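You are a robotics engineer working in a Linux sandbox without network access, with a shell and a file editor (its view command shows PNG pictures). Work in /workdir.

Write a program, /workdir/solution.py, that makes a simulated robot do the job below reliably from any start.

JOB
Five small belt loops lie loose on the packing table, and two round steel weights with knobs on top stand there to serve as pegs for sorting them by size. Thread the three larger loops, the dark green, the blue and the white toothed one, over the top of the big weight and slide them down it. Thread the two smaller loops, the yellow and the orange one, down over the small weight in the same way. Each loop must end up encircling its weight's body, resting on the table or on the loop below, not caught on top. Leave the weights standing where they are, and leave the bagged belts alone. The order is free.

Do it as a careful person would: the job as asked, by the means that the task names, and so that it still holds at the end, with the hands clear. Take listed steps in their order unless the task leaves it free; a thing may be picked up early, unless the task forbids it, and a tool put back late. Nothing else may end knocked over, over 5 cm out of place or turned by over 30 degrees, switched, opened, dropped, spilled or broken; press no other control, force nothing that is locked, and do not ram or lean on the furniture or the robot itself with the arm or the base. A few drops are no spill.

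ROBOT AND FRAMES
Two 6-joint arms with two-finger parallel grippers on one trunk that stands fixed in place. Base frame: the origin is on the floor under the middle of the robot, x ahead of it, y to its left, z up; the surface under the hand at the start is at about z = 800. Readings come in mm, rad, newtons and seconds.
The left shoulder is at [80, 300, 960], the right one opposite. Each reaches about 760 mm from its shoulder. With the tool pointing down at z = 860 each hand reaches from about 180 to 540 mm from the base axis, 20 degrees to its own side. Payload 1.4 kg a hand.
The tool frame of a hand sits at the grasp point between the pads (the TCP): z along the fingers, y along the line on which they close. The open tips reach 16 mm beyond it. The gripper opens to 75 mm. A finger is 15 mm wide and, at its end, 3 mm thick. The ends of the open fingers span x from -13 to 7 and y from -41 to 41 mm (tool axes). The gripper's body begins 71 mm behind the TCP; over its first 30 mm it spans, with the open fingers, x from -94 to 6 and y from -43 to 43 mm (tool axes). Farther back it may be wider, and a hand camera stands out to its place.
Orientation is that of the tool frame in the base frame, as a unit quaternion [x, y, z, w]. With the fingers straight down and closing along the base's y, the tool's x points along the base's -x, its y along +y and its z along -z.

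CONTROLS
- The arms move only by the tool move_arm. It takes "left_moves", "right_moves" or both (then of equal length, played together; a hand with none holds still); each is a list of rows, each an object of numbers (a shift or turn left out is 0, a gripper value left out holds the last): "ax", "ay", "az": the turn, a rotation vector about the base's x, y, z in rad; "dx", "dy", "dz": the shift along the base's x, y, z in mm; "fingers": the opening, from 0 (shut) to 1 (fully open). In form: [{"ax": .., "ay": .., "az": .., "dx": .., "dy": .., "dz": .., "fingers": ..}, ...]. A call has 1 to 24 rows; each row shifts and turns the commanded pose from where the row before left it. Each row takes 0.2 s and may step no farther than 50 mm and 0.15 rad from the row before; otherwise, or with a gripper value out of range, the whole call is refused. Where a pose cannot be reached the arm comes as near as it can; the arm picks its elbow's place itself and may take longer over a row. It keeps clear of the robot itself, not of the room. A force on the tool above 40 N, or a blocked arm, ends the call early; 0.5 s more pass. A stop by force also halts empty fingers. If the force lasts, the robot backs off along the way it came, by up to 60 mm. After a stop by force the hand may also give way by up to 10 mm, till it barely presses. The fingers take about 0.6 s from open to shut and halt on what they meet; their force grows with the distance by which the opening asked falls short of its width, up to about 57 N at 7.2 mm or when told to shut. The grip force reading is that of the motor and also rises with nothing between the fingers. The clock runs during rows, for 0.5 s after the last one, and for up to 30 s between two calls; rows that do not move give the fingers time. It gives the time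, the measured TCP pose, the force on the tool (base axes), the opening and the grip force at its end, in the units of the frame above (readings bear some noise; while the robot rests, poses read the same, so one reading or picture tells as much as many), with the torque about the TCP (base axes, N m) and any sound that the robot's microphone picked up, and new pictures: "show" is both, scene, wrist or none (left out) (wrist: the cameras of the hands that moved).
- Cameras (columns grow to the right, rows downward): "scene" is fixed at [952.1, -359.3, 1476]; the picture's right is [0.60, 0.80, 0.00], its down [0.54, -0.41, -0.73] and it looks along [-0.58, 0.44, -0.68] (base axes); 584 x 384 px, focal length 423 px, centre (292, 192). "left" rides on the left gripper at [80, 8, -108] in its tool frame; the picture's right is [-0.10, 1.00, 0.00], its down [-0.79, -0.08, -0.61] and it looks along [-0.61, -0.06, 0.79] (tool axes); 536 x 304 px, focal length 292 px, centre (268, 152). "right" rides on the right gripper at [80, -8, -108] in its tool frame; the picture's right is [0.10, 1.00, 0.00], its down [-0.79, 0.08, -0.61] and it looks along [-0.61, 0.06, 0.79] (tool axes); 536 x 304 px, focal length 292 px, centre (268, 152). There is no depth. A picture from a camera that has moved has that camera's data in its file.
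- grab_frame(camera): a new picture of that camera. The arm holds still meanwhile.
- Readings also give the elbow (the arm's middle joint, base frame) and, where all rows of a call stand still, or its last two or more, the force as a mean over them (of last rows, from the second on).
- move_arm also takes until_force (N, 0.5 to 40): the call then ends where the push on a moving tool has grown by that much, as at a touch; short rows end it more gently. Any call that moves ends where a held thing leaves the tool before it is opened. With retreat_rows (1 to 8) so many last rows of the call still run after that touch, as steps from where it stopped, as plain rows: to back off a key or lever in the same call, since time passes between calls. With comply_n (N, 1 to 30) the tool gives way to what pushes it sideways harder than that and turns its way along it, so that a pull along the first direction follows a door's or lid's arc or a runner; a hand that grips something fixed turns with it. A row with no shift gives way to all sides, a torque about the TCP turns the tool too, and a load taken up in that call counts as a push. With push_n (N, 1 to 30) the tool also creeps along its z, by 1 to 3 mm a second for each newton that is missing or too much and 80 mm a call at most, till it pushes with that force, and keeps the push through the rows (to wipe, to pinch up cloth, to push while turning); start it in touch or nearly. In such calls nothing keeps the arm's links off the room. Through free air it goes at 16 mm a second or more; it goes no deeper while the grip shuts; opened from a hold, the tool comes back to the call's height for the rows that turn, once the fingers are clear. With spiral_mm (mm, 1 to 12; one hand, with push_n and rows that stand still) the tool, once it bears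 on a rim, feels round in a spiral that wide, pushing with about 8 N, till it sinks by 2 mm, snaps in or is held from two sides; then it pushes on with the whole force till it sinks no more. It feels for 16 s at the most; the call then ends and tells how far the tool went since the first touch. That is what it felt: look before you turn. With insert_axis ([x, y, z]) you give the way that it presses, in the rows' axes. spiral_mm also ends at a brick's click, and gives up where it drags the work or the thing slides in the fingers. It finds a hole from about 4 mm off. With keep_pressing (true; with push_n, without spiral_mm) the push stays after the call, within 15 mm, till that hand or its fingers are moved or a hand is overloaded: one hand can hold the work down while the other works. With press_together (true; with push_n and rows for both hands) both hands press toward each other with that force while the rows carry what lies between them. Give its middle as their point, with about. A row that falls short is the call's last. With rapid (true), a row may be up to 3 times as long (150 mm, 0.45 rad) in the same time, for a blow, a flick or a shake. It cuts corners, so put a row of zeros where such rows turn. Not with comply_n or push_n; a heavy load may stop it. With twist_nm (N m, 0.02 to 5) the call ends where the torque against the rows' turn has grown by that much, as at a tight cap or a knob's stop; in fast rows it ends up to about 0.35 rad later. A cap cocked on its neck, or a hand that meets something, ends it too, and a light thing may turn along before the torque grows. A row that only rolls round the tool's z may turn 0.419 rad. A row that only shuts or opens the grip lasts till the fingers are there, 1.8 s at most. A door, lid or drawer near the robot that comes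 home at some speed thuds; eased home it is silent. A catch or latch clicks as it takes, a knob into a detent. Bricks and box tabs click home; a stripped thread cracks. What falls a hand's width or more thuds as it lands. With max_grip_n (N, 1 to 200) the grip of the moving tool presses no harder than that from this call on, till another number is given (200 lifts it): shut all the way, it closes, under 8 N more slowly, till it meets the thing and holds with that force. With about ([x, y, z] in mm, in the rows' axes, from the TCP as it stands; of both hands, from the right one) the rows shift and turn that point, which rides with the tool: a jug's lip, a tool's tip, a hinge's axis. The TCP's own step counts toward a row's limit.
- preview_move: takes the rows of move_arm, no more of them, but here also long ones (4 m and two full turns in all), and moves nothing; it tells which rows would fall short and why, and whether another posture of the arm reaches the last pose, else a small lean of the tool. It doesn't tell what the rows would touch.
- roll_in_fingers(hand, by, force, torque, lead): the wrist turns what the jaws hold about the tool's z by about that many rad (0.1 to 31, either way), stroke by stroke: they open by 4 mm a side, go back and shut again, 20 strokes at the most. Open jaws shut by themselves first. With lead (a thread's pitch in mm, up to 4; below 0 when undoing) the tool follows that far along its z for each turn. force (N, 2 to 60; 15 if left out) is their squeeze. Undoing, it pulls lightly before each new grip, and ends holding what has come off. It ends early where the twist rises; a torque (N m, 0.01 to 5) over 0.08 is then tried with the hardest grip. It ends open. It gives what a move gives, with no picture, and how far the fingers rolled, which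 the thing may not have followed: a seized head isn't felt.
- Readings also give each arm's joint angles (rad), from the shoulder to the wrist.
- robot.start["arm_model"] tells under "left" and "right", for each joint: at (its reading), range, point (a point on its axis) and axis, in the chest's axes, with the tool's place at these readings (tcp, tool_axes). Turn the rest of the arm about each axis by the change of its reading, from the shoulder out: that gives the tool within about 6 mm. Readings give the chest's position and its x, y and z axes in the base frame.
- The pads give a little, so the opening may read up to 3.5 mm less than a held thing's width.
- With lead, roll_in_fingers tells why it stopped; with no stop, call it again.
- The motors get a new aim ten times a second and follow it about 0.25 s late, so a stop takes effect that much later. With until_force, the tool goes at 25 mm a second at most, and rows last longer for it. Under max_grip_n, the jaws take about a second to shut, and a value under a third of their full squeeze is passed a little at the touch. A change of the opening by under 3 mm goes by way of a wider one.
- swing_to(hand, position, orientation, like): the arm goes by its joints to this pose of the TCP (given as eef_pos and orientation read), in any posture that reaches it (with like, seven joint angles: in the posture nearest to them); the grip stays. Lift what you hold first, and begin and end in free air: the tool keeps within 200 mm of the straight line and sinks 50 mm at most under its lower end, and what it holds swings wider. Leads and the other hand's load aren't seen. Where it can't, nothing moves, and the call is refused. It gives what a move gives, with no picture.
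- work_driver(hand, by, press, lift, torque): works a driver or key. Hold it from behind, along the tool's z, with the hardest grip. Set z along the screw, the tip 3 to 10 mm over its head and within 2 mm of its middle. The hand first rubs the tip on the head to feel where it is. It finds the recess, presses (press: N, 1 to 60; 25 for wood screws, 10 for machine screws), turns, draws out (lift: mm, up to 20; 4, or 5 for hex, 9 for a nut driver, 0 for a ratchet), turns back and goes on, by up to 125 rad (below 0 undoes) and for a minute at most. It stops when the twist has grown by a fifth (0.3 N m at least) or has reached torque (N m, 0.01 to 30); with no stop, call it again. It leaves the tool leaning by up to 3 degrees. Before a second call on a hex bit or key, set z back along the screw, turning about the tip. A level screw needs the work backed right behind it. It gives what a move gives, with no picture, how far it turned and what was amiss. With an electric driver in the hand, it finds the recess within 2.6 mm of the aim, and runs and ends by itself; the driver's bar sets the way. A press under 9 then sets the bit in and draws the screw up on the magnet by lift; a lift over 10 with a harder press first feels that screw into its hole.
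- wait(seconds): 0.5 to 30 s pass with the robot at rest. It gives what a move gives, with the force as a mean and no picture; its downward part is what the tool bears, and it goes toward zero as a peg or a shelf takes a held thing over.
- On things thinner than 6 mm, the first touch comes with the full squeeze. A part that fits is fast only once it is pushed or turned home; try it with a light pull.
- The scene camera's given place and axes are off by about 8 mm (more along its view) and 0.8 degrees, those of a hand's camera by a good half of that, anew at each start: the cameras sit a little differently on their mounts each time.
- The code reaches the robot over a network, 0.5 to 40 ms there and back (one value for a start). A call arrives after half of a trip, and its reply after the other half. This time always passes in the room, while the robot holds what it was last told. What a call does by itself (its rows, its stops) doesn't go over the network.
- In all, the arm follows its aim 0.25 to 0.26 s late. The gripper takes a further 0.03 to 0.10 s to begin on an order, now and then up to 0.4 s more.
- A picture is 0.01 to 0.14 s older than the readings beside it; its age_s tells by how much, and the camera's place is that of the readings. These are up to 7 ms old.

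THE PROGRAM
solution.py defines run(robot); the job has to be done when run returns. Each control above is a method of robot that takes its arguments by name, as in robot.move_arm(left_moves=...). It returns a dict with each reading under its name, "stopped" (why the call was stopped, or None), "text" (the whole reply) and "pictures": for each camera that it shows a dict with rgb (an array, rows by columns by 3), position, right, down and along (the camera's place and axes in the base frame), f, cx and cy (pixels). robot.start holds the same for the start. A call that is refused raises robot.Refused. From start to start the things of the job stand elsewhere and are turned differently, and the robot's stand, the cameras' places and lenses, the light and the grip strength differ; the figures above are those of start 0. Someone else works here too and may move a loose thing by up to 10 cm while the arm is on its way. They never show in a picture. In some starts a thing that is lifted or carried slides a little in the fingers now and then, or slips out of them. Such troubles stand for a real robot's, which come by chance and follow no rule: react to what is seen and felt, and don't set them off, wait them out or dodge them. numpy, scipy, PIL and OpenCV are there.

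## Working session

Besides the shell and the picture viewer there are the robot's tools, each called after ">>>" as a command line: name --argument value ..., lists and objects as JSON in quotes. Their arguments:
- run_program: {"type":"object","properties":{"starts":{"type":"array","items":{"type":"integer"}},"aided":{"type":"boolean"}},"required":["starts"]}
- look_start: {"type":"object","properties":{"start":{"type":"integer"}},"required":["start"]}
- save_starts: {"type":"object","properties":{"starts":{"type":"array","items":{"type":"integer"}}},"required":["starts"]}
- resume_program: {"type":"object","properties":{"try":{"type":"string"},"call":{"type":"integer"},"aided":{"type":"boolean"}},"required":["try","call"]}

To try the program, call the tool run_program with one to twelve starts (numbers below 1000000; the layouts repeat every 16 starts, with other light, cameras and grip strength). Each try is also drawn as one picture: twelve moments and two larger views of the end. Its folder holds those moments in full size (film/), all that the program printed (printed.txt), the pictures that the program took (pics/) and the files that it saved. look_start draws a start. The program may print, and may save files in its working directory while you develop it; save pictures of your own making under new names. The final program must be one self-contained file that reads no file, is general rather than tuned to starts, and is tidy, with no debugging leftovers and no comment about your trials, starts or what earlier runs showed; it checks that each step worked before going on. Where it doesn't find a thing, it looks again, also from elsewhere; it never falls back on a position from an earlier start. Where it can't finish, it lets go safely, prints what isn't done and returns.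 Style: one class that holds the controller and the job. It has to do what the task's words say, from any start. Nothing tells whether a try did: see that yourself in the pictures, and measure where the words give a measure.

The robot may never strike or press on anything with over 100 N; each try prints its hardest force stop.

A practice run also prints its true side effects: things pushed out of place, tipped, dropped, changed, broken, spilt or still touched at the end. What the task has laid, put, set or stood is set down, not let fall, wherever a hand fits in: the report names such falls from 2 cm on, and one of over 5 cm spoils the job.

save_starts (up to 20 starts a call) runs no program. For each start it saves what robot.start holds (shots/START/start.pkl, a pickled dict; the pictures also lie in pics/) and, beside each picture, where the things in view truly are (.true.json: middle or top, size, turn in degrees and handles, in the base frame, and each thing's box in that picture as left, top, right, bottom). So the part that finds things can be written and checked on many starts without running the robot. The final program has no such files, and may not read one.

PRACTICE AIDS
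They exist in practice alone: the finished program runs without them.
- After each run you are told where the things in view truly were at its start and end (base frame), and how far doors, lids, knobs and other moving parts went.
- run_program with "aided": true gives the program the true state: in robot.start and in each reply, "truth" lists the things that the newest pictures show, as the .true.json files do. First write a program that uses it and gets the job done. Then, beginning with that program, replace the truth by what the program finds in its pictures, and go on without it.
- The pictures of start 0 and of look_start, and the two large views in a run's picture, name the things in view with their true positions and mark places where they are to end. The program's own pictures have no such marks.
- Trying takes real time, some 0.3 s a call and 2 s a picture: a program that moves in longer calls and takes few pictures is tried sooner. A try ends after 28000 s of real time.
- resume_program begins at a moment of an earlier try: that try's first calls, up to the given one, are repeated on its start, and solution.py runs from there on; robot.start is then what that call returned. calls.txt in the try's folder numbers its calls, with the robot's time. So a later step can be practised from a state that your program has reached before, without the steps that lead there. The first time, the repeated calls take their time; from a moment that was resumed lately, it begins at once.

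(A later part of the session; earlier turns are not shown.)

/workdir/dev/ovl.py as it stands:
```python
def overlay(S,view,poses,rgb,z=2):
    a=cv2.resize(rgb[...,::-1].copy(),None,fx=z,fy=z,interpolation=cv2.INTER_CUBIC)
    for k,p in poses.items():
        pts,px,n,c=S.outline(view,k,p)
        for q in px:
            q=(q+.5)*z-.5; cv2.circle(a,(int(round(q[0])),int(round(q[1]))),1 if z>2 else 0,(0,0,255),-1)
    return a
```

```bash
cd /workdir; cat src/c_arm.py src/z_tail.py
```

```text
    # ---------------------------------------------------------------- arms

    def measured(self, hand):
        turn = Rotation.from_quat(self.reading[hand + "_orientation"]).as_rotvec()
        return rigid(self.reading[hand + "_eef_pos"], turn)

    def tool(self, hand):
        return displaced(self.measured(hand), self.fix[hand])

    def opening(self, hand):
        return self.reading[hand + "_opening"]

    def forward(self, hand, angles):
        """Tool poses and Jacobians for rows of joint angles."""
        model = self.start["arm_model"][hand]
        pose, lines = rigid(np.tile(self.start["chest position"], (len(angles), 1))), []
        for joint, angle in zip(JOINTS, angles.T):
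            point, axis = np.array(model["point"][joint]), np.array(model["axis"][joint])
            pose = pose @ rigid(point, np.outer(angle - model["at"][joint], axis / norm(axis)))
            lines.append((pose[:, :3, 3], pose[:, :3, :3] @ axis))
            pose = pose @ rigid(-point)
        pose = pose @ rigid(model["tcp"], Rotation.from_matrix(model["tool_axes"]).inv().as_rotvec())
        return pose, np.dstack([np.c_[np.cross(axis, pose[:, :3, 3] - point), axis] for point, axis in lines])

    def solve(self, hand, poses, margin=0.06):
        """Joint angles for a stack of poses as read, and by how much these are missed."""
        model = self.start["arm_model"][hand]
        low, high = (np.array(model["range"])[JOINTS] + (margin, -margin)).T
        low[2] += 0.35 + 2 * margin
        angles = np.tile(np.array(model["at"])[JOINTS], (len(poses), 1))
        for _ in range(40):
            reached, jacobian = self.forward(hand, angles)
            error, jacobian = offset(poses, reached) * SCALE, jacobian * SCALE[:, None]
            beyond = angles - np.clip(angles, low, high)
            wall = 1e6 * (beyond != 0)
            damping = (30 + 30 * norm(error, axis=1)[:, None] + wall)[:, None] * np.eye(6)
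            pull = np.einsum("nij,ni->nj", jacobian, error) - wall * beyond
            step = np.linalg.solve(jacobian.swapaxes(1, 2) @ jacobian + damping, pull[..., None])[..., 0]
            angles += step / np.maximum(1, 3 * norm(step, axis=1))[:, None]
            if np.abs(step).max() < 1e-5:
                break
        return angles, norm(offset(poses, self.forward(hand, angles)[0]) * SCALE, axis=1)

    def bearing(self, hand, spot):
        """Direction from the arm's first joint to a spot."""
        base = np.add(self.start["arm_model"][hand]["point"][0], self.start["chest position"])
        return np.arctan2(spot[..., 1] - base[1], spot[..., 0] - base[0])

    def play(self, hand, rows, **options):
        """Send rows to one arm, and notice when they were cut short or the load is gone."""
        for first in range(0, len(rows), 24):
            self.reading = self.robot.move_arm(**{hand + "_moves": rows[first:first + 24]}, **options)
            if self.reading["stopped"]:
                self.command[hand] = self.measured(hand)
            if hand == self.holder:
                self.place[self.held] = self.tool(hand) @ self.grasp
                if self.opening(hand) < 0.4:
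                    name, self.held, self.holder = self.held, None, None
                    self.forget(name)
                    raise Setback(f"the {name} loop is no longer in the fingers")
            if self.reading["stopped"]:
                raise Setback(self.reading["stopped"])

    def grip(self, hand, opening):
        self.play(hand, [{"fingers": min(1.0, opening / OPEN)}, {"dx": 0.0}])

    def move(self, hand, goal, step=30.0, opening=None, touching=False):
        """Take the tool straight to a pose, leading each joint by its friction.

        Gives the shift that is still missing. Moves that touch nothing teach the leads.
        """
        start = self.measured(hand)
        change = offset(displaced(goal, -self.fix[hand]), start)
        count = int(max(norm(change[:3]), 350 * norm(change[3:])) / step) + 1
        path = self.solve(hand, displaced(start, np.outer(np.linspace(0, 1, count + 1), change)), 0.05)[0]
        path[0], commanded = self.solve(hand, np.array([start, self.command[hand]]), -0.1)[0]
        leads, ways = [np.clip(commanded - path[0], *self.lead[hand][::-1])], np.zeros(6)
        for turn in np.diff(path, axis=0):
            ways = np.where(np.abs(turn) > 5e-4 / count, np.sign(turn), ways)
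            leads.append(np.select([ways > 0, ways < 0], self.lead[hand], leads[-1]))
        rows = []
        for aim in self.forward(hand, (path + leads)[1:])[0]:
            row = offset(aim, self.command[hand])
            parts = int(max(norm(row[:3]) / 48, norm(row[3:]) / 0.14)) + 1
            rows += [dict(zip(("dx", "dy", "dz", "ax", "ay", "az"), map(float, row / parts)))] * parts
            self.command[hand] = aim
        if opening is not None:
            rows[0] = dict(rows[0], fingers=min(1.0, opening / OPEN))
        self.parked.discard(hand)
        self.doubt[hand] = np.hypot(self.doubt[hand], 0.02 * norm(change[:3]) + 5 * norm(change[3:]))
        self.play(hand, rows + [{"dx": 0.0}])
        if not touching:
            short = path[-1] - self.solve(hand, self.measured(hand)[None], -0.1)[0][0]
            taught = self.lead[hand] + 0.2 * short * np.array([ways > 0, ways < 0])
            self.lead[hand] = np.clip(taught, LEAD - 0.02, LEAD + 0.02)
        return goal[:3, 3] - self.tool(hand)[:3, 3]

    def settle(self, hand, goal, sideways, vertical):
        """Correct the tool's place until it is that near to a pose."""
        for _ in range(6):
            missing = (goal - self.tool(hand))[:3, 3]
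            if norm(missing[:2]) < sideways and abs(missing[2]) < vertical:
                return
            self.move(hand, goal, step=8.0)

    def raised(self, hand, pose):
        """The tool's pose, lifted where need be so that it and its load are at travel height."""
        points = self.hull(OPEN)
        if hand == self.holder:
            points = np.r_[points, apply(self.grasp, self.rim(self.held) - SLIDE * UP)]
        return rigid(UP * max(0.0, TRAVEL - apply(pose, points)[:, 2].min())) @ pose

    def rise(self, hand):
        pose = self.tool(hand)
        if self.raised(hand, pose)[2, 3] > pose[2, 3] + 6:
            self.move(hand, self.raised(hand, pose), step=12.0)

    def travel(self, hand, goal, opening=None):
        """Go over everything to a pose, or to the travel height above it."""
        for other in HANDS:
            if other != hand:
                self.park(other)
        self.rise(hand)
        if norm(self.move(hand, self.raised(hand, goal), opening=opening)) > 40:
            raise Setback(f"the {hand} hand did not get where it was sent")

    def park(self, hand):
        """Take a hand out of the other's way and out of the scene camera's view of the table."""
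        if hand not in self.parked:
            side = HANDS[hand]
            self.rise(hand)
            self.move(hand, flat((300, 380 * side), 0.3 * side, 150) @ DOWN)
            self.parked.add(hand)


def run(robot):
    LoopSorter(robot).run()
```

```bash
cd /workdir; cat src/d_job.py
```

```text
    # ---------------------------------------------------------------- finding things

    def snapshot(self, hand):
        self.play(hand, [{"dx": 0.0}], show="wrist")
        return self.view(self.reading["pictures"][hand], hand)

    def scene(self):
        return self.view(self.robot.grab_frame(camera="scene")["pictures"]["scene"])

    def forget(self, name):
        del self.place[name]
        if name in self.threaded:
            self.threaded.remove(name)

    def follow(self, view, name, slack, least=0.42):
        """Find a resting thing near its known place, and correct the hand's pose by it.

        The hand takes as much of the difference as its doubt allows, the thing the rest.
        """
        hand, known = view["hand"], self.place[name]
        if name in LOOPS and self.blocked(view["tool"], known[:3, 3]) > 0.5:
            self.anchor(view)
        doubt = self.doubt[hand] * np.array([1, 1, 0.6, 0.004, 0.004, 0])
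        loose = (slack, slack, 0, 0, 0, 0.012 * slack + 0.03 if name == "green" else 1e-3)
        seen, share = self.match(view, name, known, doubt + loose)
        if name in WEIGHTS and norm(seen[:3, 3] - self.stand.get(name, np.inf)) > 42:
            least = WEIGHT_FIT
        if share < least or self.taken(name, seen[:3, 3]):
            return False
        if norm((seen - known)[:2, 3]) > 42:
            doubt[:2] = 0
        self.place[name] = displaced(seen, np.clip(offset(known, seen), -2.5 * doubt, 2.5 * doubt))
        if name in WEIGHTS:
            self.place[name] = flat(self.place[name][:3, 3])
            self.stand[name] = self.place[name][:3, 3]
        correction = self.place[name] @ inv(seen)
        view["pose"], view["tool"] = correction @ view["pose"], correction @ view["tool"]
        self.fix[hand] = offset(view["tool"], self.measured(hand))
        self.doubt[hand] = max(2.0, 0.4 * self.doubt[hand]) if name in WEIGHTS else 2.0
        if self.held:
            self.place[self.held] = view["tool"] @ self.grasp
        return True

    def anchor(self, view):
        """Correct the hand's pose by the weights that its camera sees."""
        for weight in WEIGHTS:
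            if weight in self.place:
                self.follow(view, weight, slack=2)

    def follow_held(self, view):
        """Measure how the held loop sits in the fingers."""
        name = self.held
        for shift, turn in ((5, 0.06), (10, 0.25)):
            spread = [shift] * 3 + [turn, turn, 1.5 * turn if name == "green" else 1e-3]
            seen, share = self.match(view, name, self.place[name], spread)
            if share > 0.45:
                self.place[name], self.grasp = seen, inv(view["tool"]) @ seen
                return
        raise Setback(f"the {name} loop is not seen in the fingers")

    def follow_others(self, view, name):
        """Bring the places of the loose things around one thing up to date."""
        for other, place in self.place.items():
            near = norm(place[:2, 3] - self.place[name][:2, 3]) < 170
            loose = other not in (name, self.held, *self.threaded)
            if near and loose and self.exposure(view, other, place) > 0.5:
                spread = (15, 15, 2, 0.01, 0.01, 0.1 if other == "green" else 1e-3)
                seen, share = self.match(view, other, place, spread)
                if share > 0.55 and not self.taken(other, seen[:3, 3]):
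                    self.place[other] = rigid((seen - place)[:3, 3] * (1, 1, 0)) @ place

    def guesses(self, view, name):
        """Groups of poses in which a thing may be, with their spread: level ones, then propped ones."""
        radius, oval = THINGS[name]["axes"][0], name == "green"
        yaws, turn = np.radians(np.arange(0, 180 if oval else 1, 30)), 0.3 if oval else 1e-3
        spots = ([self.stand[name]] if name in self.stand else []) + self.candidates(view, name)
        lift, lean = (8, 0.04) if view["hand"] else (4, 0.01)
        for spot in spots:
            yield flat(spot, yaws), (14, 14, lift, lean, lean, turn)
        if view["hand"] and name in LOOPS:
            ways = np.radians(np.arange(0, 360, 60))
            leans = np.r_[[0 * UP], 0.8 * np.c_[np.cos(ways), np.sin(ways), 0 * ways]]
            turns = rigid(turn=np.outer(yaws[::2], UP))[:, None]
            for spot in spots[:3]:
                ray = view["pose"][:3, 3] - spot
                poses = rigid(spot + 0.7 * radius * ray / ray[2], leans) @ turns
                yield poses.reshape(-1, 4, 4), (14, 14, 14, 0.2, 0.2, max(turn, 0.1))

    def possible(self, name, pose):
        """Whether a thing can be there: the spot is not ruled out, and a loop cuts into no weight."""
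        if name in LOOPS:
            wall = apply(pose, np.vstack([self.rim(name) + UP * z for z in (2, LOOPS[name]["height"])]))
            if self.clearance(wall, [weight for weight in WEIGHTS if weight in self.place]) < -5:
                return False
        return not self.ruled_out(name, pose[:3, 3])

    def propped(self, name, pose):
        """Whether a loop seems to be off the table, and there is something that could hold it there."""
        if tilt(pose) < 0.17 and pose[2, 3] < TABLE + 10:
            return False
        beneath = apply(pose, self.rim(name)) * (1, 1, 0) + (TABLE + 3) * UP
        others = [other for other in self.place if other != name]
        return self.clearance(beneath, others) < 5 or not set(WEIGHTS) <= set(others)

    def discover(self, view, name):
        """Look for a thing all over the table and note its place; tells whether it was found."""
        if view["hand"] and name in LOOPS:
            self.anchor(view)
        best, share = None, 0.45 if name in LOOPS else WEIGHT_FIT
        for poses, spread in self.guesses(view, name):
            for pose, fit in (self.match(view, name, pose, spread) for pose in poses):
                if name in WEIGHTS or not view["hand"] or not self.propped(name, pose):
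                    pose = flat(pose[:3, 3], heading(pose))
                if fit > share and self.possible(name, pose) and self.exposure(view, name, pose) > 0.3:
                    best, share = pose, fit
            if share > 0.63:
                break
        if best is not None:
            self.place[name] = best
        return best is not None

    def blocked(self, tools, spot):
        """How much, from 0 to 1, a weight stands between a spot and the camera at these tool poses."""
        target = flat(spot, height=10)[:3, 3]
        sight = target + np.linspace(0, 1, 25)[:, None] * (apply(tools, EYE[None]) - target)
        weights = [weight for weight in WEIGHTS
                   if weight in self.place and norm((self.place[weight][:3, 3] - target)[:2]) > 40]
        return ramp(self.clearance(sight, weights), 25, -15)

    def vantage(self, hand, spot, lift=0.0):
        """The most upright pose from which the hand's camera has a clear view of a spot."""
        lean, twist = lattice(LEANS, (0, -0.3, 0.3, -0.6, 0.6)).T
        back = 30 + (80 + 1.4 * lift) * np.sin(lean) + 0.5 * lift
        aside = (45 + 65 * np.sin(lean)) * (np.sign(self.grasp[1, 3]) if hand == self.holder else 0)
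        over = flat(spot, self.bearing(hand, spot) + twist, TRAVEL - TABLE + lift)
        poses = over @ rigid(np.c_[-back, aside, 0 * back]) @ leaning(lean) @ rigid(-TIP)
        cost = self.solve(hand, displaced(poses, -self.fix[hand]), 0.1)[1] + 10 * lean
        cost += 15 * np.abs(twist) + 60 * self.blocked(poses, spot)
        if hand == self.holder:
            cost -= 60 * (poses @ self.grasp)[:, 2, 2] + 10 * lean
        return poses[cost.argmin()]

    def inspect(self, hand, name):
        """Take the hand's camera to a thing, and after it if it has been moved."""
        for lift, least in ((0, 0.55), (40, 0.5), (0, 0.42)):
            sought = self.place[name]
            self.travel(hand, self.vantage(hand, sought[:3, 3], lift), None if self.held else OPEN)
            view = self.snapshot(hand)
            if self.held:
                self.follow_held(view)
            if self.follow(view, name, 8, least):
                self.follow_others(view, name)
                return view
            if not self.discover(view, name):
                self.discover(self.scene(), name)
            self.doubt[hand] = max(self.doubt[hand], 10.0)
        self.refuted[name].append(sought)
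        if self.ruled_out(name, self.place[name][:3, 3]):
            self.forget(name)
        raise Setback(f"the {name} {'loop' if name in LOOPS else 'weight'} is not where it was")

    def survey(self, names):
        """Find those of the things whose place is unknown: in the scene, else with the hands."""
        spots = [(spot, 20) for spot in self.stand.values()]
        spots += [(np.array([x, y]), 90) for y in (100, -100, 300, -300) for x in (450, 640)]
        for spot, lift in [(None, 0)] + spots:
            if all(name in self.place for name in names):
                return
            if spot is None:
                for hand in HANDS:
                    self.park(hand)
                view = self.scene()
            else:
                hand = nearer(spot)
                self.travel(hand, self.vantage(hand, spot, lift), OPEN)
                view = self.snapshot(hand)
            for name in THINGS:
                if name not in self.place:
                    self.discover(view, name)
        if not all(name in self.place for name in names):
            self.refuted = {name: [] for name in THINGS}
            raise Setback("not found: " + ", ".join(name for name in names if name not in self.place))

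    # ---------------------------------------------------------------- planning

    def clearance(self, points, names):
        """Least distance from each set of points to these things."""
        return np.min([self.distance(name, apply(inv(self.place[name]), points)).min(axis=-1)
                       for name in names] + [np.full(points.shape[:-2], 100.0)], axis=0)

    def effort(self, hand, poses, spot, ignored, rise):
        """Cost of working on a spot at tool poses, and that much above them: reach, lean, room and view."""
        twist = np.abs((heading(poses) - self.bearing(hand, poses[..., :3, 3]) + np.pi) % (2 * np.pi) - np.pi)
        cost, fair = np.full(twist.shape, NEVER), twist < 1.45
        poses, higher = poses[fair], rigid(UP * rise) @ poses[fair]
        angles, miss = self.solve(hand, displaced(higher, -self.fix[hand]), 0.1)
        points = apply(poses, np.r_[self.hull(GAPE), self.hull(GAPE / 4, whole=False)])
        room = self.clearance(points, [name for name in self.place if name not in ignored])
        cost[fair] = (np.degrees(tilt(poses)) + 15 * twist[fair] ** 2 + 80 * self.blocked(higher, spot) ** 2
                      + 30 * ramp(angles[:, 2], 1.05, 0.5) + 25 * miss + 0.7 * np.maximum(12 - room, 0) ** 2
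                      + NEVER * ((miss > 4) | (room < -1) | (points[..., 2].min(axis=1) < TABLE - 4)))
        return cost

    @staticmethod
    def pinches(name):
        """Tool poses that pinch a loop's wall, in its frame, by lean, side and way round it."""
        loop, normal = LOOPS[name], np.radians(np.arange(0, 360, 10))
        a, b = np.subtract(loop["axes"], loop["wall"] / 2 + loop["sag"])
        wall = np.c_[a * a * np.cos(normal), b * b * np.sin(normal), 0 * normal]
        wall /= np.hypot(a * np.cos(normal), b * np.sin(normal))[:, None]
        tools = leaning(LEANS)
        tools[:, 0, 3] = -tools[:, 0, :3] @ PAD
        tools[:, 2, 3] = loop["height"] - DEPTH - tools[:, 2, :3] @ TIP
        sides = rigid(wall, np.multiply.outer([normal - np.pi / 2, normal + np.pi / 2], UP))
        return sides @ tools[:, None, None]

    def drop_effort(self, hand, name, spot, pinches):
        """Loop poses at a spot, or on its weight if that is None, and their cost with each pinch."""
        ignored, rise, height, yaws = [name], 20, 0, np.radians(np.arange(0, 360, 10))
        if spot is None:
            weight = LOOPS[name]["weight"]
            ignored += [weight, *self.threaded]
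            spot, height, rise = self.place[weight][:3, 3], 12, WEIGHTS[weight]["height"] - 4
        poses = flat(spot, yaws, height)
        return poses, self.effort(hand, poses @ pinches[..., None, :, :], spot, ignored, rise)

    def choose(self, name, spot=None):
        """The hand and pinch that best take a loop to a spot, or else onto its weight.

        Also gives the cost, less what the goal would cost with the best grip for it.
        """
        place, pinches, options, picks, drops = self.place[name], self.pinches(name), [], [], []
        # The oval loop has room for a finger beside the knob only near its ends.
        beside_knob = np.abs(np.degrees(np.arcsin(np.abs(pinches[..., 1, 1]).round(6))) - 30)
        unfit = 0.3 * beside_knob + NEVER * (beside_knob > 16) if name == "green" and spot is None else 0
        shunned = sum(40 * ramp(norm(offset(place @ pinches, pose) * SCALE, axis=-1), 40, 10)
                      for pose in self.missed)
        for hand in HANDS:
            pick = self.effort(hand, place @ pinches, place[:3, 3], [name], 20) + shunned
            drop = self.drop_effort(hand, name, spot, pinches[:, :, 0])[1].min(axis=-1)
            total = pick + drop[..., None] + unfit + 20 * (self.parked == {hand})
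            options.append((total.min(), hand, pinches.reshape(-1, 4, 4)[total.argmin()]))
            picks.append(pick.min())
            drops.append(drop.min())
        cost, hand, pinch = min(options, key=lambda option: option[0])
        if min(picks) >= NEVER or min(drops) >= NEVER:
            raise Setback(f"the {name} loop or its goal is out of reach")
        return hand, pinch, NEVER if cost >= NEVER else cost - 2 * max(min(drops), 25)

    def plan(self, name, aside):
        """Hand and pinch for a loop, and whether it first has to be set aside for a better grip."""
        if not aside:
            hand, pinch, excess = self.choose(name)
            if excess < (50 if name == "green" and not self.moves[name] else NEVER):
                return hand, pinch, False
        hand, pinch, excess = self.choose(name, self.free_spot(name))
        if excess >= NEVER or self.moves[name] > 4:
            raise Setback(f"there is no way to move the {name} loop")
        return hand, pinch, True

    def free_spot(self, name):
        """A bare spot of the table, away from everything, on the loop's way to its weight."""
        spots = lattice(np.arange(400, 580, 15.0), np.arange(-280, 281, 15.0), [TABLE + 3])
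        discs = spots[:, None] + np.concatenate([self.rim("blue") * size for size in (0.1, 0.6, 1.25)])
        view = self.scene()
        cost = 400 * ramp(sample(self.bare(view), self.project(view, discs)).mean(axis=1), 0.97, 0.7)
        for other, place in self.place.items():
            if other != name:
                gap = norm(spots[:, :2] - place[:2, 3], axis=1) - LOOPS[name]["axes"][0]
                gap -= THINGS[other]["axes"][0] + 30 * (other in WEIGHTS)
                cost += 0.5 * np.maximum(30 - gap, 0) ** 2
        middle = np.mean([self.place[each][1, 3] for each in (name, LOOPS[name]["weight"])
                          if each in self.place])
        return spots[(cost + 0.3 * norm(spots[:, :2] - (450, middle), axis=1)).argmin()]

    def rest_height(self, name):
        """Height at which a loop comes to rest on its weight."""
        weight = LOOPS[name]["weight"]
        if not self.passes(name):
            return WEIGHTS[weight]["shoulder"]
        return sum(LOOPS[other]["height"] for other in self.threaded
                   if other != name and LOOPS[other]["weight"] == weight and self.passes(other))

    @staticmethod
    def passes(name):
        """Whether the loop's hole is wide enough for its weight's body."""
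        loop = LOOPS[name]
        return loop["axes"][1] - loop["wall"] > WEIGHTS[loop["weight"]]["axes"][0]

    def descent(self, hand):
        """Stages for the held loop from over the knob down to the release.

        Each is a pose in the weight's frame and the room there is to either side. Lower
        down, the loop shifts toward the fingers to leave the inner one room.
        """
        name, weight, pinch = self.held, LOOPS[self.held]["weight"], inv(self.grasp)
        poses, cost = self.drop_effort(hand, name, None, pinch)
        if cost.min() >= NEVER:
            self.attempts = 0
            raise Setback(f"the {weight} weight is out of reach with this grip")
        turn = rigid(turn=heading(poses[cost.argmin()]) * UP)
        fingers = apply(turn @ pinch, self.hull(2.0, whole=False))
        hole = apply(turn, self.rim(name, LOOPS[name]["wall"] + LOOPS[name]["sag"]))
        shifts = lattice(np.arange(-8, 8.1, 0.5), np.arange(-8, 8.1, 0.5), [0])
        widest = WEIGHTS[weight]["axes"][0] if self.passes(name) else WEIGHTS[weight]["knob"]
        wall_room = norm((hole + shifts[:, None])[..., :2], axis=2).min(axis=1) - widest
        shifts, wall_room = shifts[wall_room > 0.5], wall_room[wall_room > 0.5]
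        walls = apply(self.place[weight], apply(turn, self.rim(name)) + shifts[:, None])
        foreign = [other for other in self.place if LOOPS.get(other, {}).get("weight", other) != weight]

        def best(height, above=0.0):
            finger_room = self.distance(weight, fingers + (shifts + height * UP)[:, None]).min(axis=1)
            room = np.min([wall_room, finger_room, self.clearance(walls + height * UP, foreign)], axis=0)
            index = (room - 0.02 * norm(shifts, axis=1)).argmax()
            return rigid(shifts[index] + (height + above) * UP) @ turn, room[index]

        top, shoulder, low = WEIGHTS[weight]["height"], WEIGHTS[weight]["shoulder"], self.rest_height(name)
        if not self.passes(name):
            return [best(low, above) for above in (top + 8 - low, 8, 0)]
        heights = np.arange(low + 3, min(low + 12, shoulder - 8) + 0.1)
        release = next((height for height in heights if best(height)[1] >= 2), heights[-1])
        return [best(top + 8), best(shoulder - 4, above=9), best(release)]

    def encircles(self, name):
        """Whether a loop lies round its weight, as low as it can go."""
        weight = LOOPS[name]["weight"]
        pose = inv(self.place[weight]) @ self.place[name]
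        axis = apply(inv(pose), pose[None, 2, 3] * UP[None])[0]
        heights = apply(pose, self.rim(name))[:, 2] - WEIGHTS[weight]["shoulder"]
        low = heights.max() < -3 if self.passes(name) else np.abs(heights).max() < 9
        return low and norm(axis[:2] / LOOPS[name]["axes"]) < 1

    def obstacles(self, name):
        """The other loops that lie where this one has to go down."""
        if not self.passes(name):
            return []
        weight = self.place[LOOPS[name]["weight"]]
        return [other for other in LOOPS if other != name and other in self.place
                and not (other in self.threaded and self.passes(other))
                and norm((apply(self.place[other], self.rim(other)) - weight[:3, 3])[:, :2], axis=1).min()
                < LOOPS[name]["axes"][0] + 14]

    # ---------------------------------------------------------------- the job

    def pick(self, hand, name, pinch):
        """Pinch a loop's wall and lift it."""
        hover = rigid(UP * (DEPTH + 14)) @ pinch
        self.missed.append(self.place[name] @ pinch)
        self.travel(hand, self.place[name] @ hover, GAPE)
        for _ in range(3):
            self.move(hand, self.place[name] @ hover, step=12.0)
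            if not self.follow(self.snapshot(hand), name, slack=3):
                raise Setback(f"the {name} loop is not under the hand")
            if norm((self.place[name] @ hover - self.tool(hand))[:2, 3]) < 12:
                break
        self.settle(hand, self.place[name] @ hover, 3.0, 7.0)
        goal = self.place[name] @ pinch
        height = apply(goal, TIP[None])[0, 2] - TABLE
        if self.place[name][2, 3] < TABLE + 4:
            missing = self.move(hand, rigid(-UP * (height + 7)) @ goal, step=5.0, touching=True)
            if missing[2] < -16:
                raise Setback(f"the fingers came down on something at the {name} loop")
            goal[2, 3] = self.tool(hand)[2, 3] + height
        self.move(hand, goal, step=6.0, touching=True)
        if height > 2:
            self.settle(hand, goal, 4.0, 2.0)
        self.grip(hand, 0.0)
        if not 0.4 <= self.opening(hand) < 12:
            self.grip(hand, GAPE)
            raise Setback(f"the fingers did not close on the wall of the {name} loop")
        self.missed.pop()
        self.held, self.holder, self.grasp = name, hand, inv(pinch)
        if name in self.threaded:
            self.threaded.remove(name)
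        self.rise(hand)
        self.follow_held(self.snapshot(hand))

    def let_go(self, hand, height):
        """Leave the held loop to rest at that height; if it clings to a finger, brush it off."""
        name, self.held, self.holder = self.held, None, None
        self.place[name] = flat(self.place[name][:3, 3], heading(self.place[name]), height)
        above = rigid(UP * (DEPTH + 4)) @ self.tool(hand)
        self.grip(hand, self.opening(hand) + EASE)
        for sway in (0, 6, -6, 9, -9):
            self.move(hand, rigid(sway * self.place[name][:3, 1]) @ above, step=4.0, touching=True)
            carried = self.tool(hand) @ self.grasp
            seen, share = self.match(self.snapshot(hand), name, carried, (3, 3, 3, 0.05, 0.05, 0.05))
            if share < 0.45 or seen[2, 3] < carried[2, 3] - 5:
                break
        self.rise(hand)

    def set_aside(self, spot):
        """Set the held loop down on the table, turned so that its ends are easy to pinch."""
        hand, name = self.holder, self.held
        poses, cost = self.drop_effort(hand, name, spot, inv(self.grasp))
        if name == "green":
            cost += 80 * np.cos(heading(poses) - self.bearing(hand, spot)) ** 2
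        goal = poses[cost.argmin()]
        self.travel(hand, goal @ inv(self.grasp))
        self.move(hand, rigid(UP * 15) @ goal @ inv(self.grasp), step=12.0)
        self.move(hand, rigid(UP * -7) @ goal @ inv(self.grasp), step=6.0, touching=True)
        self.moves[name] += 1
        self.let_go(hand, 0.0)

    def lower(self, hand, stages):
        """Lower the held loop stage by stage, looking at each; tells whether it got down."""
        name, weight = self.held, LOOPS[self.held]["weight"]

        def goal(stage, sink=0.0):
            return rigid(-sink * UP) @ self.place[weight] @ stage @ inv(self.grasp)

        for index, (stage, room) in enumerate(stages):
            last = index == len(stages) - 1
            resting = last and not self.passes(name)
            missing = self.move(hand, goal(stage, 4 * resting), 6.0 if index else 10.0, touching=last)
            if index == 1 and missing[2] < -7:
                return False
            for _ in range(4):
                view = self.snapshot(hand)
                self.follow_held(view)
                if not self.follow(view, weight, slack=0.5 if index else 2):
                    raise Setback(f"the {weight} weight is not under the loop")
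                if last:
                    fall = self.place[name][2, 3] - TABLE - self.rest_height(name)
                    return self.encircles(name) and (fall < 18 or not self.attempts)
                error = norm((goal(stage) - self.tool(hand))[:2, 3])
                self.settle(hand, goal(stage), max(1.3, 0.35 * room), 5.0)
                if error < max(3, 0.8 * room):
                    break

    def thread(self):
        """Lower the held loop over its weight, let go and look at the result."""
        hand, name, weight = self.holder, self.held, LOOPS[self.held]["weight"]
        self.inspect(hand, weight)
        if self.obstacles(name):
            self.attempts = 0
            raise Setback(f"another loop lies against the {weight} weight")
        stages = self.descent(hand)
        self.travel(hand, self.place[weight] @ stages[0][0] @ inv(self.grasp))
        if not self.lower(hand, stages):
            raise Setback(f"the {name} loop caught on the {weight} weight")
        if self.passes(name):
            outward = rigid((0, -np.sign(self.grasp[1, 3]) * 0.6 * EASE, 0))    # room for the inner finger
            self.move(hand, self.tool(hand) @ outward, touching=True)
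        self.let_go(hand, self.rest_height(name))
        self.threaded.append(name)
        self.verify(hand, name)

    def verify(self, hand, name):
        """Look whether a loop that was put on its weight lies round it, and those below still do."""
        weight = LOOPS[name]["weight"]
        view = self.inspect(hand, weight)
        spread = (4, 4, 4, 0.08, 0.08, 0.1 if name == "green" else 1e-3)
        self.place[name], share = self.match(view, name, self.place[name], spread)
        unseen = share < 0.35 or self.taken(name, self.place[name][:3, 3])
        astray = [other for other in self.threaded if LOOPS[other]["weight"] == weight
                  and (other == name and unseen or not self.encircles(other))]
        for other in astray:
            self.forget(other)
        if astray:
            raise Setback(f"not round the {weight} weight: " + ", ".join(astray))

    def fetch(self, name):
        """Pick up a loop, or first one that lies in its way."""
        self.survey([name, LOOPS[name]["weight"]])
        obstacles, aside = self.obstacles(name), False
        if obstacles:
            name = obstacles[0]
            aside = not (self.passes(name) and LOOPS[name]["weight"] in self.place) or self.obstacles(name)
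        goal = self.place.get(LOOPS[name]["weight"], self.place[name])
        self.inspect(nearer((2 * self.place[name] + goal)[:3, 3]), name)
        if not aside and self.encircles(name):
            self.threaded.append(name)
            return
        hand, pinch, aside = self.plan(name, aside)
        if hand in self.parked:
            self.inspect(hand, name)
        self.attempts = 0 if aside else 3
        self.pick(hand, name, pinch)

    def advance(self, name):
        """Do the next thing that brings a loop nearer to its weight."""
        if not self.held:
            self.fetch(name)
        elif self.attempts and LOOPS[name]["weight"] in self.place:
            self.attempts -= 1
            self.thread()
        else:
            self.set_aside(self.free_spot(name))

    def report(self):
        for name, loop in LOOPS.items():
            if name not in self.threaded:
                print(f"Not done: the {name} loop is not on the {loop['weight']} weight.")
            elif self.passes(name):
                print(f"Done: the {name} loop lies round the body of the {loop['weight']} weight.")
            else:
                print(f"Not done in full: the {name} loop lies round the neck of the {loop['weight']} "
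                      "weight, on its shoulder. Its hole is narrower than the body.")

    def attempt(self, step, argument):
        """Take a step, and tell whether it went without a setback."""
        try:
            step(argument)
        except (Setback, self.robot.Refused) as setback:
            print(f"Setback: {setback}.")
            return False
        return True

    def run(self):
        for hand, picture in self.start["pictures"].items():
            if hand in HANDS:
                self.view(picture, hand)
        for _ in range(STEPS):
            waiting = [name for name in LOOPS if name not in self.threaded and self.setbacks[name] < PATIENCE]
            if not (self.held or waiting):
                break
            name = self.held or waiting[0]
            self.setbacks[name] += not self.attempt(self.advance, name)
        self.attempts = 0
        for _ in range(3):
            if self.held:
                self.attempt(self.advance, self.held)
        for hand in 2 * list(HANDS):
            self.attempt(self.park, hand)
        self.report()
```

```bash
cd /workdir; ls runs | tail -40; cat dev/tr.sh; cat dev/vw.py; cat dev/debug.py; cat dev/off.py; cat dev/ed.py
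```

```text
037_start155
038_start154
039_start160
039_start161
039_start162
039_start163
039_start164
039_start165
039_start166
039_start167
039_start168
039_start169
039_start170
039_start171
040_start164
041_start164
042_start154
042_start172
042_start173
042_start174
042_start175
042_start176
042_start177
042_start178
042_start179
042_start180
042_start181
042_start182
043_start183
043_start184
043_start185
043_start186
043_start187
043_start188
043_start189
043_start190
043_start191
043_start192
043_start193
043_start194
#!/bin/bash
# tr.sh run start from to
awk -v a=${3:-0} -v b=${4:-9999} '$1>=a && $1<=b' /workdir/runs/$1_start$2/trace.txt | sed -e 's/  */ /g' -e 's/\[ /[/g' -e 's/ \]/]/g' | cut -c1-${5:-150}
import sys,pickle
sys.path.insert(0,'.'); exec(''.join(open('src/%s.py'%n).read() for n in ('a_head','b_vision'))+open('dev/ovl.py').read())
V=pickle.load(open(glob_dir+'/views.pkl','rb')) if 0 else None
import glob
d=sorted(glob.glob('runs/%s'%sys.argv[1].replace(':','_start') if ':' in sys.argv[1] else 'runs/%s*'%sys.argv[1]))[0]; V=pickle.load(open(d+'/views.pkl','rb')); ims=[]
z=2 if len(sys.argv)<=4 else 1.4
for n in sys.argv[2:]:
    e=V[int(n)-1]; S=LoopSorter.__new__(LoopSorter); S.align=lambda v:0; S.opening=lambda h:e['opening']; S.tool=S.measured=lambda h:np.eye(4)
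    v=S.view(e['pic'],e['hand']); a=cv2.resize(e['pic']['rgb'][...,::-1].copy(),None,fx=z,fy=z,interpolation=cv2.INTER_CUBIC)
    best={}
    for m in e['matches']:
        if m['name'] not in best or m['share']>best[m['name']]['share']: best[m['name']]=m
    for m in best.values():
        v['pose']=m['cam']; v['tool']=m['tool']; S.place=m['place']
        for q in S.outline(v,m['name'],m['pose'])[1]:
            q=(q+.5)*z-.5; cv2.circle(a,(int(round(q[0])),int(round(q[1]))),1,(0,0,255) if m['share']>.42 else (255,0,255),-1)
    cv2.putText(a,'v'+n+' '+' '.join('%s %.2f'%(k,m['share']) for k,m in best.items()),(4,a.shape[0]-8),0,.5,(0,255,255),1); ims.append(a)
H=max(a.shape[0] for a in ims); W=max(a.shape[1] for a in ims)
ims=[np.pad(a,((0,H-a.shape[0]),(0,W-a.shape[1]),(0,0))) for a in ims]
c=1 if z==2 else 2
while len(ims)%c: ims.append(ims[0]*0)
cv2.imwrite('view/s.png',np.vstack([np.hstack(ims[i:i+c]) for i in range(0,len(ims),c)]))


import pickle, time, os, traceback
np.set_printoptions(precision=1, suppress=True, linewidth=200)
NAMES={'90 mm flat belt':'blue','90 mm timing belt':'white','green belt':'green','60 mm flat belt':'yellow','54 mm flat belt':'orange'}
def tkey(t):
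    if t['name']=='check weight': return 'big' if t['size'][0]>50 else 'small'
    return NAMES.get(t['name'])
class Dev(LoopSorter):
    def __init__(s, robot):
        s.f=open('trace.txt','w'); s.truth={}; s.nv=0; s.views=[]; s.calls=0; s.t0=time.time()
        super().__init__(robot)
    def say(s,*a): print('%3d %5.1f'%(s.calls,s.reading['time']),*a,file=s.f,flush=True)
    def play(s,hand,rows,**o):
        s.calls+=(len(rows)+23)//24
        try: super().play(hand,rows,**o)
        finally:
            if o.get('show'): s.note(s.reading)
    def note(s,r):
        for t in r.get('truth') or []:
            k=tkey(t)
            if k:
                old=s.truth.get(k)
                if old and k!=s.held and norm(np.subtract(old['centre'],t['centre']))>1.9: s.say('   TRUTH',k,old['centre'],'->',t['centre'],'tilt',t['tilt'])
                s.truth[k]=t
    def scene(s):
        s.calls+=1; r=s.robot.grab_frame(camera='scene'); s.note(r); return s.view(r['pictures']['scene'])
    def view(s,pic,hand=None):
        v=super().view(pic,hand); s.nv+=1; v['n']=s.nv; v['rgb']=pic['rgb']; v['fits']={}
        s.views.append(dict(n=s.nv,pic={k:pic[k] for k in ('rgb','position','right','down','along','f','cx','cy')},hand=hand,measured=hand and s.measured(hand),fix=hand and s.fix[hand].copy(),
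            opening=hand and s.opening(hand),place=dict(s.place),truth=dict(s.truth),held=s.held,threaded=list(s.threaded),matches=[]))
        return v
    def match(s,view,name,prior,spread):
        pose,share=super().match(view,name,prior,spread)
        s.views[view['n']-1]['matches'].append(dict(name=name,prior=prior,spread=np.array(spread,float),pose=pose,share=share,cam=view['pose'].copy(),tool=view.get('tool'),place=dict(s.place)))
        if not getattr(s,'quiet',0):
            o=offset(pose,prior); s.say('   match v%d'%view['n'],name,'%.2f'%share,o[:3],np.degrees(o[3:]),'n',len(s.outline(view,name,pose)[0]),'sp %.1f'%spread[0])
        return pose,share
    def discover(s,view,name,*a,**k):
        s.quiet=1; r=super().discover(view,name,*a,**k); s.quiet=0
        s.say('discover v%d'%view['n'],view['hand'],name,r and s.place[name][:3,3],r and round(np.degrees(tilt(s.place[name]))),s.truth.get(name,{}).get('centre'),s.truth.get(name,{}).get('tilt')); return r
    def follow(s,view,name,slack,least=.42):
        r=super().follow(view,name,slack,least); h=view['hand']
        if r and s.held and name in s.truth and s.held in s.truth and name in WEIGHTS:
            mid=lambda k:apply(s.place[k],np.array([[0,0,THINGS[k]['height']/2]]))[0]
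            s.say('   rel seen',mid(s.held)-mid(name),'true',np.subtract(s.truth[s.held]['centre'],s.truth[name]['centre']),'tilt %.1f'%np.degrees(np.arccos(min(1,s.place[s.held][2,2]))),s.truth[s.held]['tilt'],'fix',s.fix[h][:3],np.degrees(s.fix[h][3:]))
        elif r: s.say('   fix',s.fix[h][:3],np.degrees(s.fix[h][3:]))
        return r
    def move(s,hand,goal,step=30.0,opening=None,touching=False):
        m=super().move(hand,goal,step,opening,touching)
        s.say('move',hand[0],goal[:3,3],'lean %.0f'%np.degrees(np.arccos(min(1,-goal[2,2]))),'hd %.0f'%np.degrees(heading(goal)),'miss',m,'rot %.1f'%np.degrees(norm(offset(goal,s.tool(hand))[3:])),'F',s.reading[hand+'_wrist_force'],'op',s.opening(hand),'T' if touching else '')
        return m
    def grip(s,hand,opening):
        super().grip(hand,opening); s.say('grip %.1f'%opening,'->',s.opening(hand))
    def choose(s,name,spot=None):
        r=super().choose(name,spot); p=r[1]
        s.say('CHOOSE',name,spot,r[0],'lean %.0f'%np.degrees(np.arccos(min(1,-p[2,2]))),'nu %.0f'%np.degrees(np.arccos(abs(p[0,1]))),'excess %.0f'%r[2]); return r
    def descent(s,hand):
        r=super().descent(hand); s.say('DESCENT',s.held,*[(p[:3,3],round(float(q),1)) for p,q in r]); return r
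    def finish(s):
        s.scene()
        s.say('end real %.0f'%(time.time()-s.t0), 'leads', {h:(1000*l).round().tolist() for h,l in s.lead.items()})
        pickle.dump(s.views,open('views.pkl','wb'))
def run(robot):
    d=Dev(robot)
    _i=Setback.__init__
    def init(e,*a): Exception.__init__(e,*a); d.say('SETBACK',*a)
    Setback.__init__=init
    try: (globals().get('experiment') or Dev.run)(d)
    finally: d.finish()
import sys,pickle,glob,re,time,os
exec(''.join(open(os.environ.get('SRC','src')+'/%s.py'%n).read() for n in ('a_head','b_vision','c_arm','d_job')))
np.set_printoptions(precision=1,suppress=True,linewidth=200)
def load(e):
    S=LoopSorter.__new__(LoopSorter); S.opening=lambda h:e['opening']; S.tool=S.measured=lambda h:e['measured']
    S.seats={h:[] for h in HANDS}; S.random=np.random.default_rng(0); S.held=e['held']; S.threaded=list(e['threaded']); S.stand={}; S.refuted={n:[] for n in THINGS}; S.missed=[]; S.place=dict(e['place'])
    return S,S.view(e['pic'],e['hand'])
def at(S,v,m):
    v['pose']=m['cam']; v['tool']=m['tool']; S.place=dict(m['place'])
A,B,C,D=['/workdir/src/'+n for n in ('a_head.py','b_vision.py','c_arm.py','d_job.py')]
def sub(path, old, new):
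    s=open(path).read(); assert s.count(old)==1,(path,old[:60],s.count(old)); open(path,'w').write(s.replace(old,new))
def method(path, name, new):
    import re
    s=open(path).read(); i=s.index('    def %s('%name)
    m=re.search(r'\n\n(    def |    @static|    # ---)|\Z', s[i:]); j=i+m.start()
    open(path,'w').write(s[:i]+new.strip('\n')+(s[j:] if j<len(s) else '\n'))
```

```bash
cd /workdir; for s in 183 186 191; do echo == $s; cat runs/043_start$s/printed.txt | head -40; done
```

```text
== 183
staged orange 23
Setback: the orange loop is no longer in the fingers.
Setback: the orange loop or its goal is out of reach.
Setback: the orange loop or its goal is out of reach.
Setback: the orange loop or its goal is out of reach.
Setback: the orange loop or its goal is out of reach.
Setback: the orange loop or its goal is out of reach.
Setback: the orange loop or its goal is out of reach.
Setback: the orange loop or its goal is out of reach.
Setback: the orange loop or its goal is out of reach.
Setback: the orange loop or its goal is out of reach.
staged green 23
Setback: the green loop is no longer in the fingers.
['green']
== 186
Setback: the white loop is not under the hand.
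staged white 20
Setback: the white loop is no longer in the fingers.
staged orange 6
Setback: the orange loop is no longer in the fingers.
Setback: the fingers did not close on the wall of the orange loop.
Setback: the fingers did not close on the wall of the orange loop.
Setback: the fingers did not close on the wall of the orange loop.
Setback: the fingers did not close on the wall of the orange loop.
Setback: the fingers did not close on the wall of the orange loop.
Setback: the fingers did not close on the wall of the orange loop.
['white', 'orange']
== 191
staged white 49
Setback: the white loop is no longer in the fingers.
Setback: the white loop is not under the hand.
Setback: the white loop is not where it was.
Setback: the white loop is not under the hand.
Setback: the white loop is not under the hand.
Setback: the white loop is not under the hand.
Setback: the white loop is not where it was.
Setback: the white loop is not where it was.
Setback: the white loop is not where it was.
Setback: the white loop is not where it was.
staged orange 11
Setback: the orange loop is no longer in the fingers.
['orange']
```

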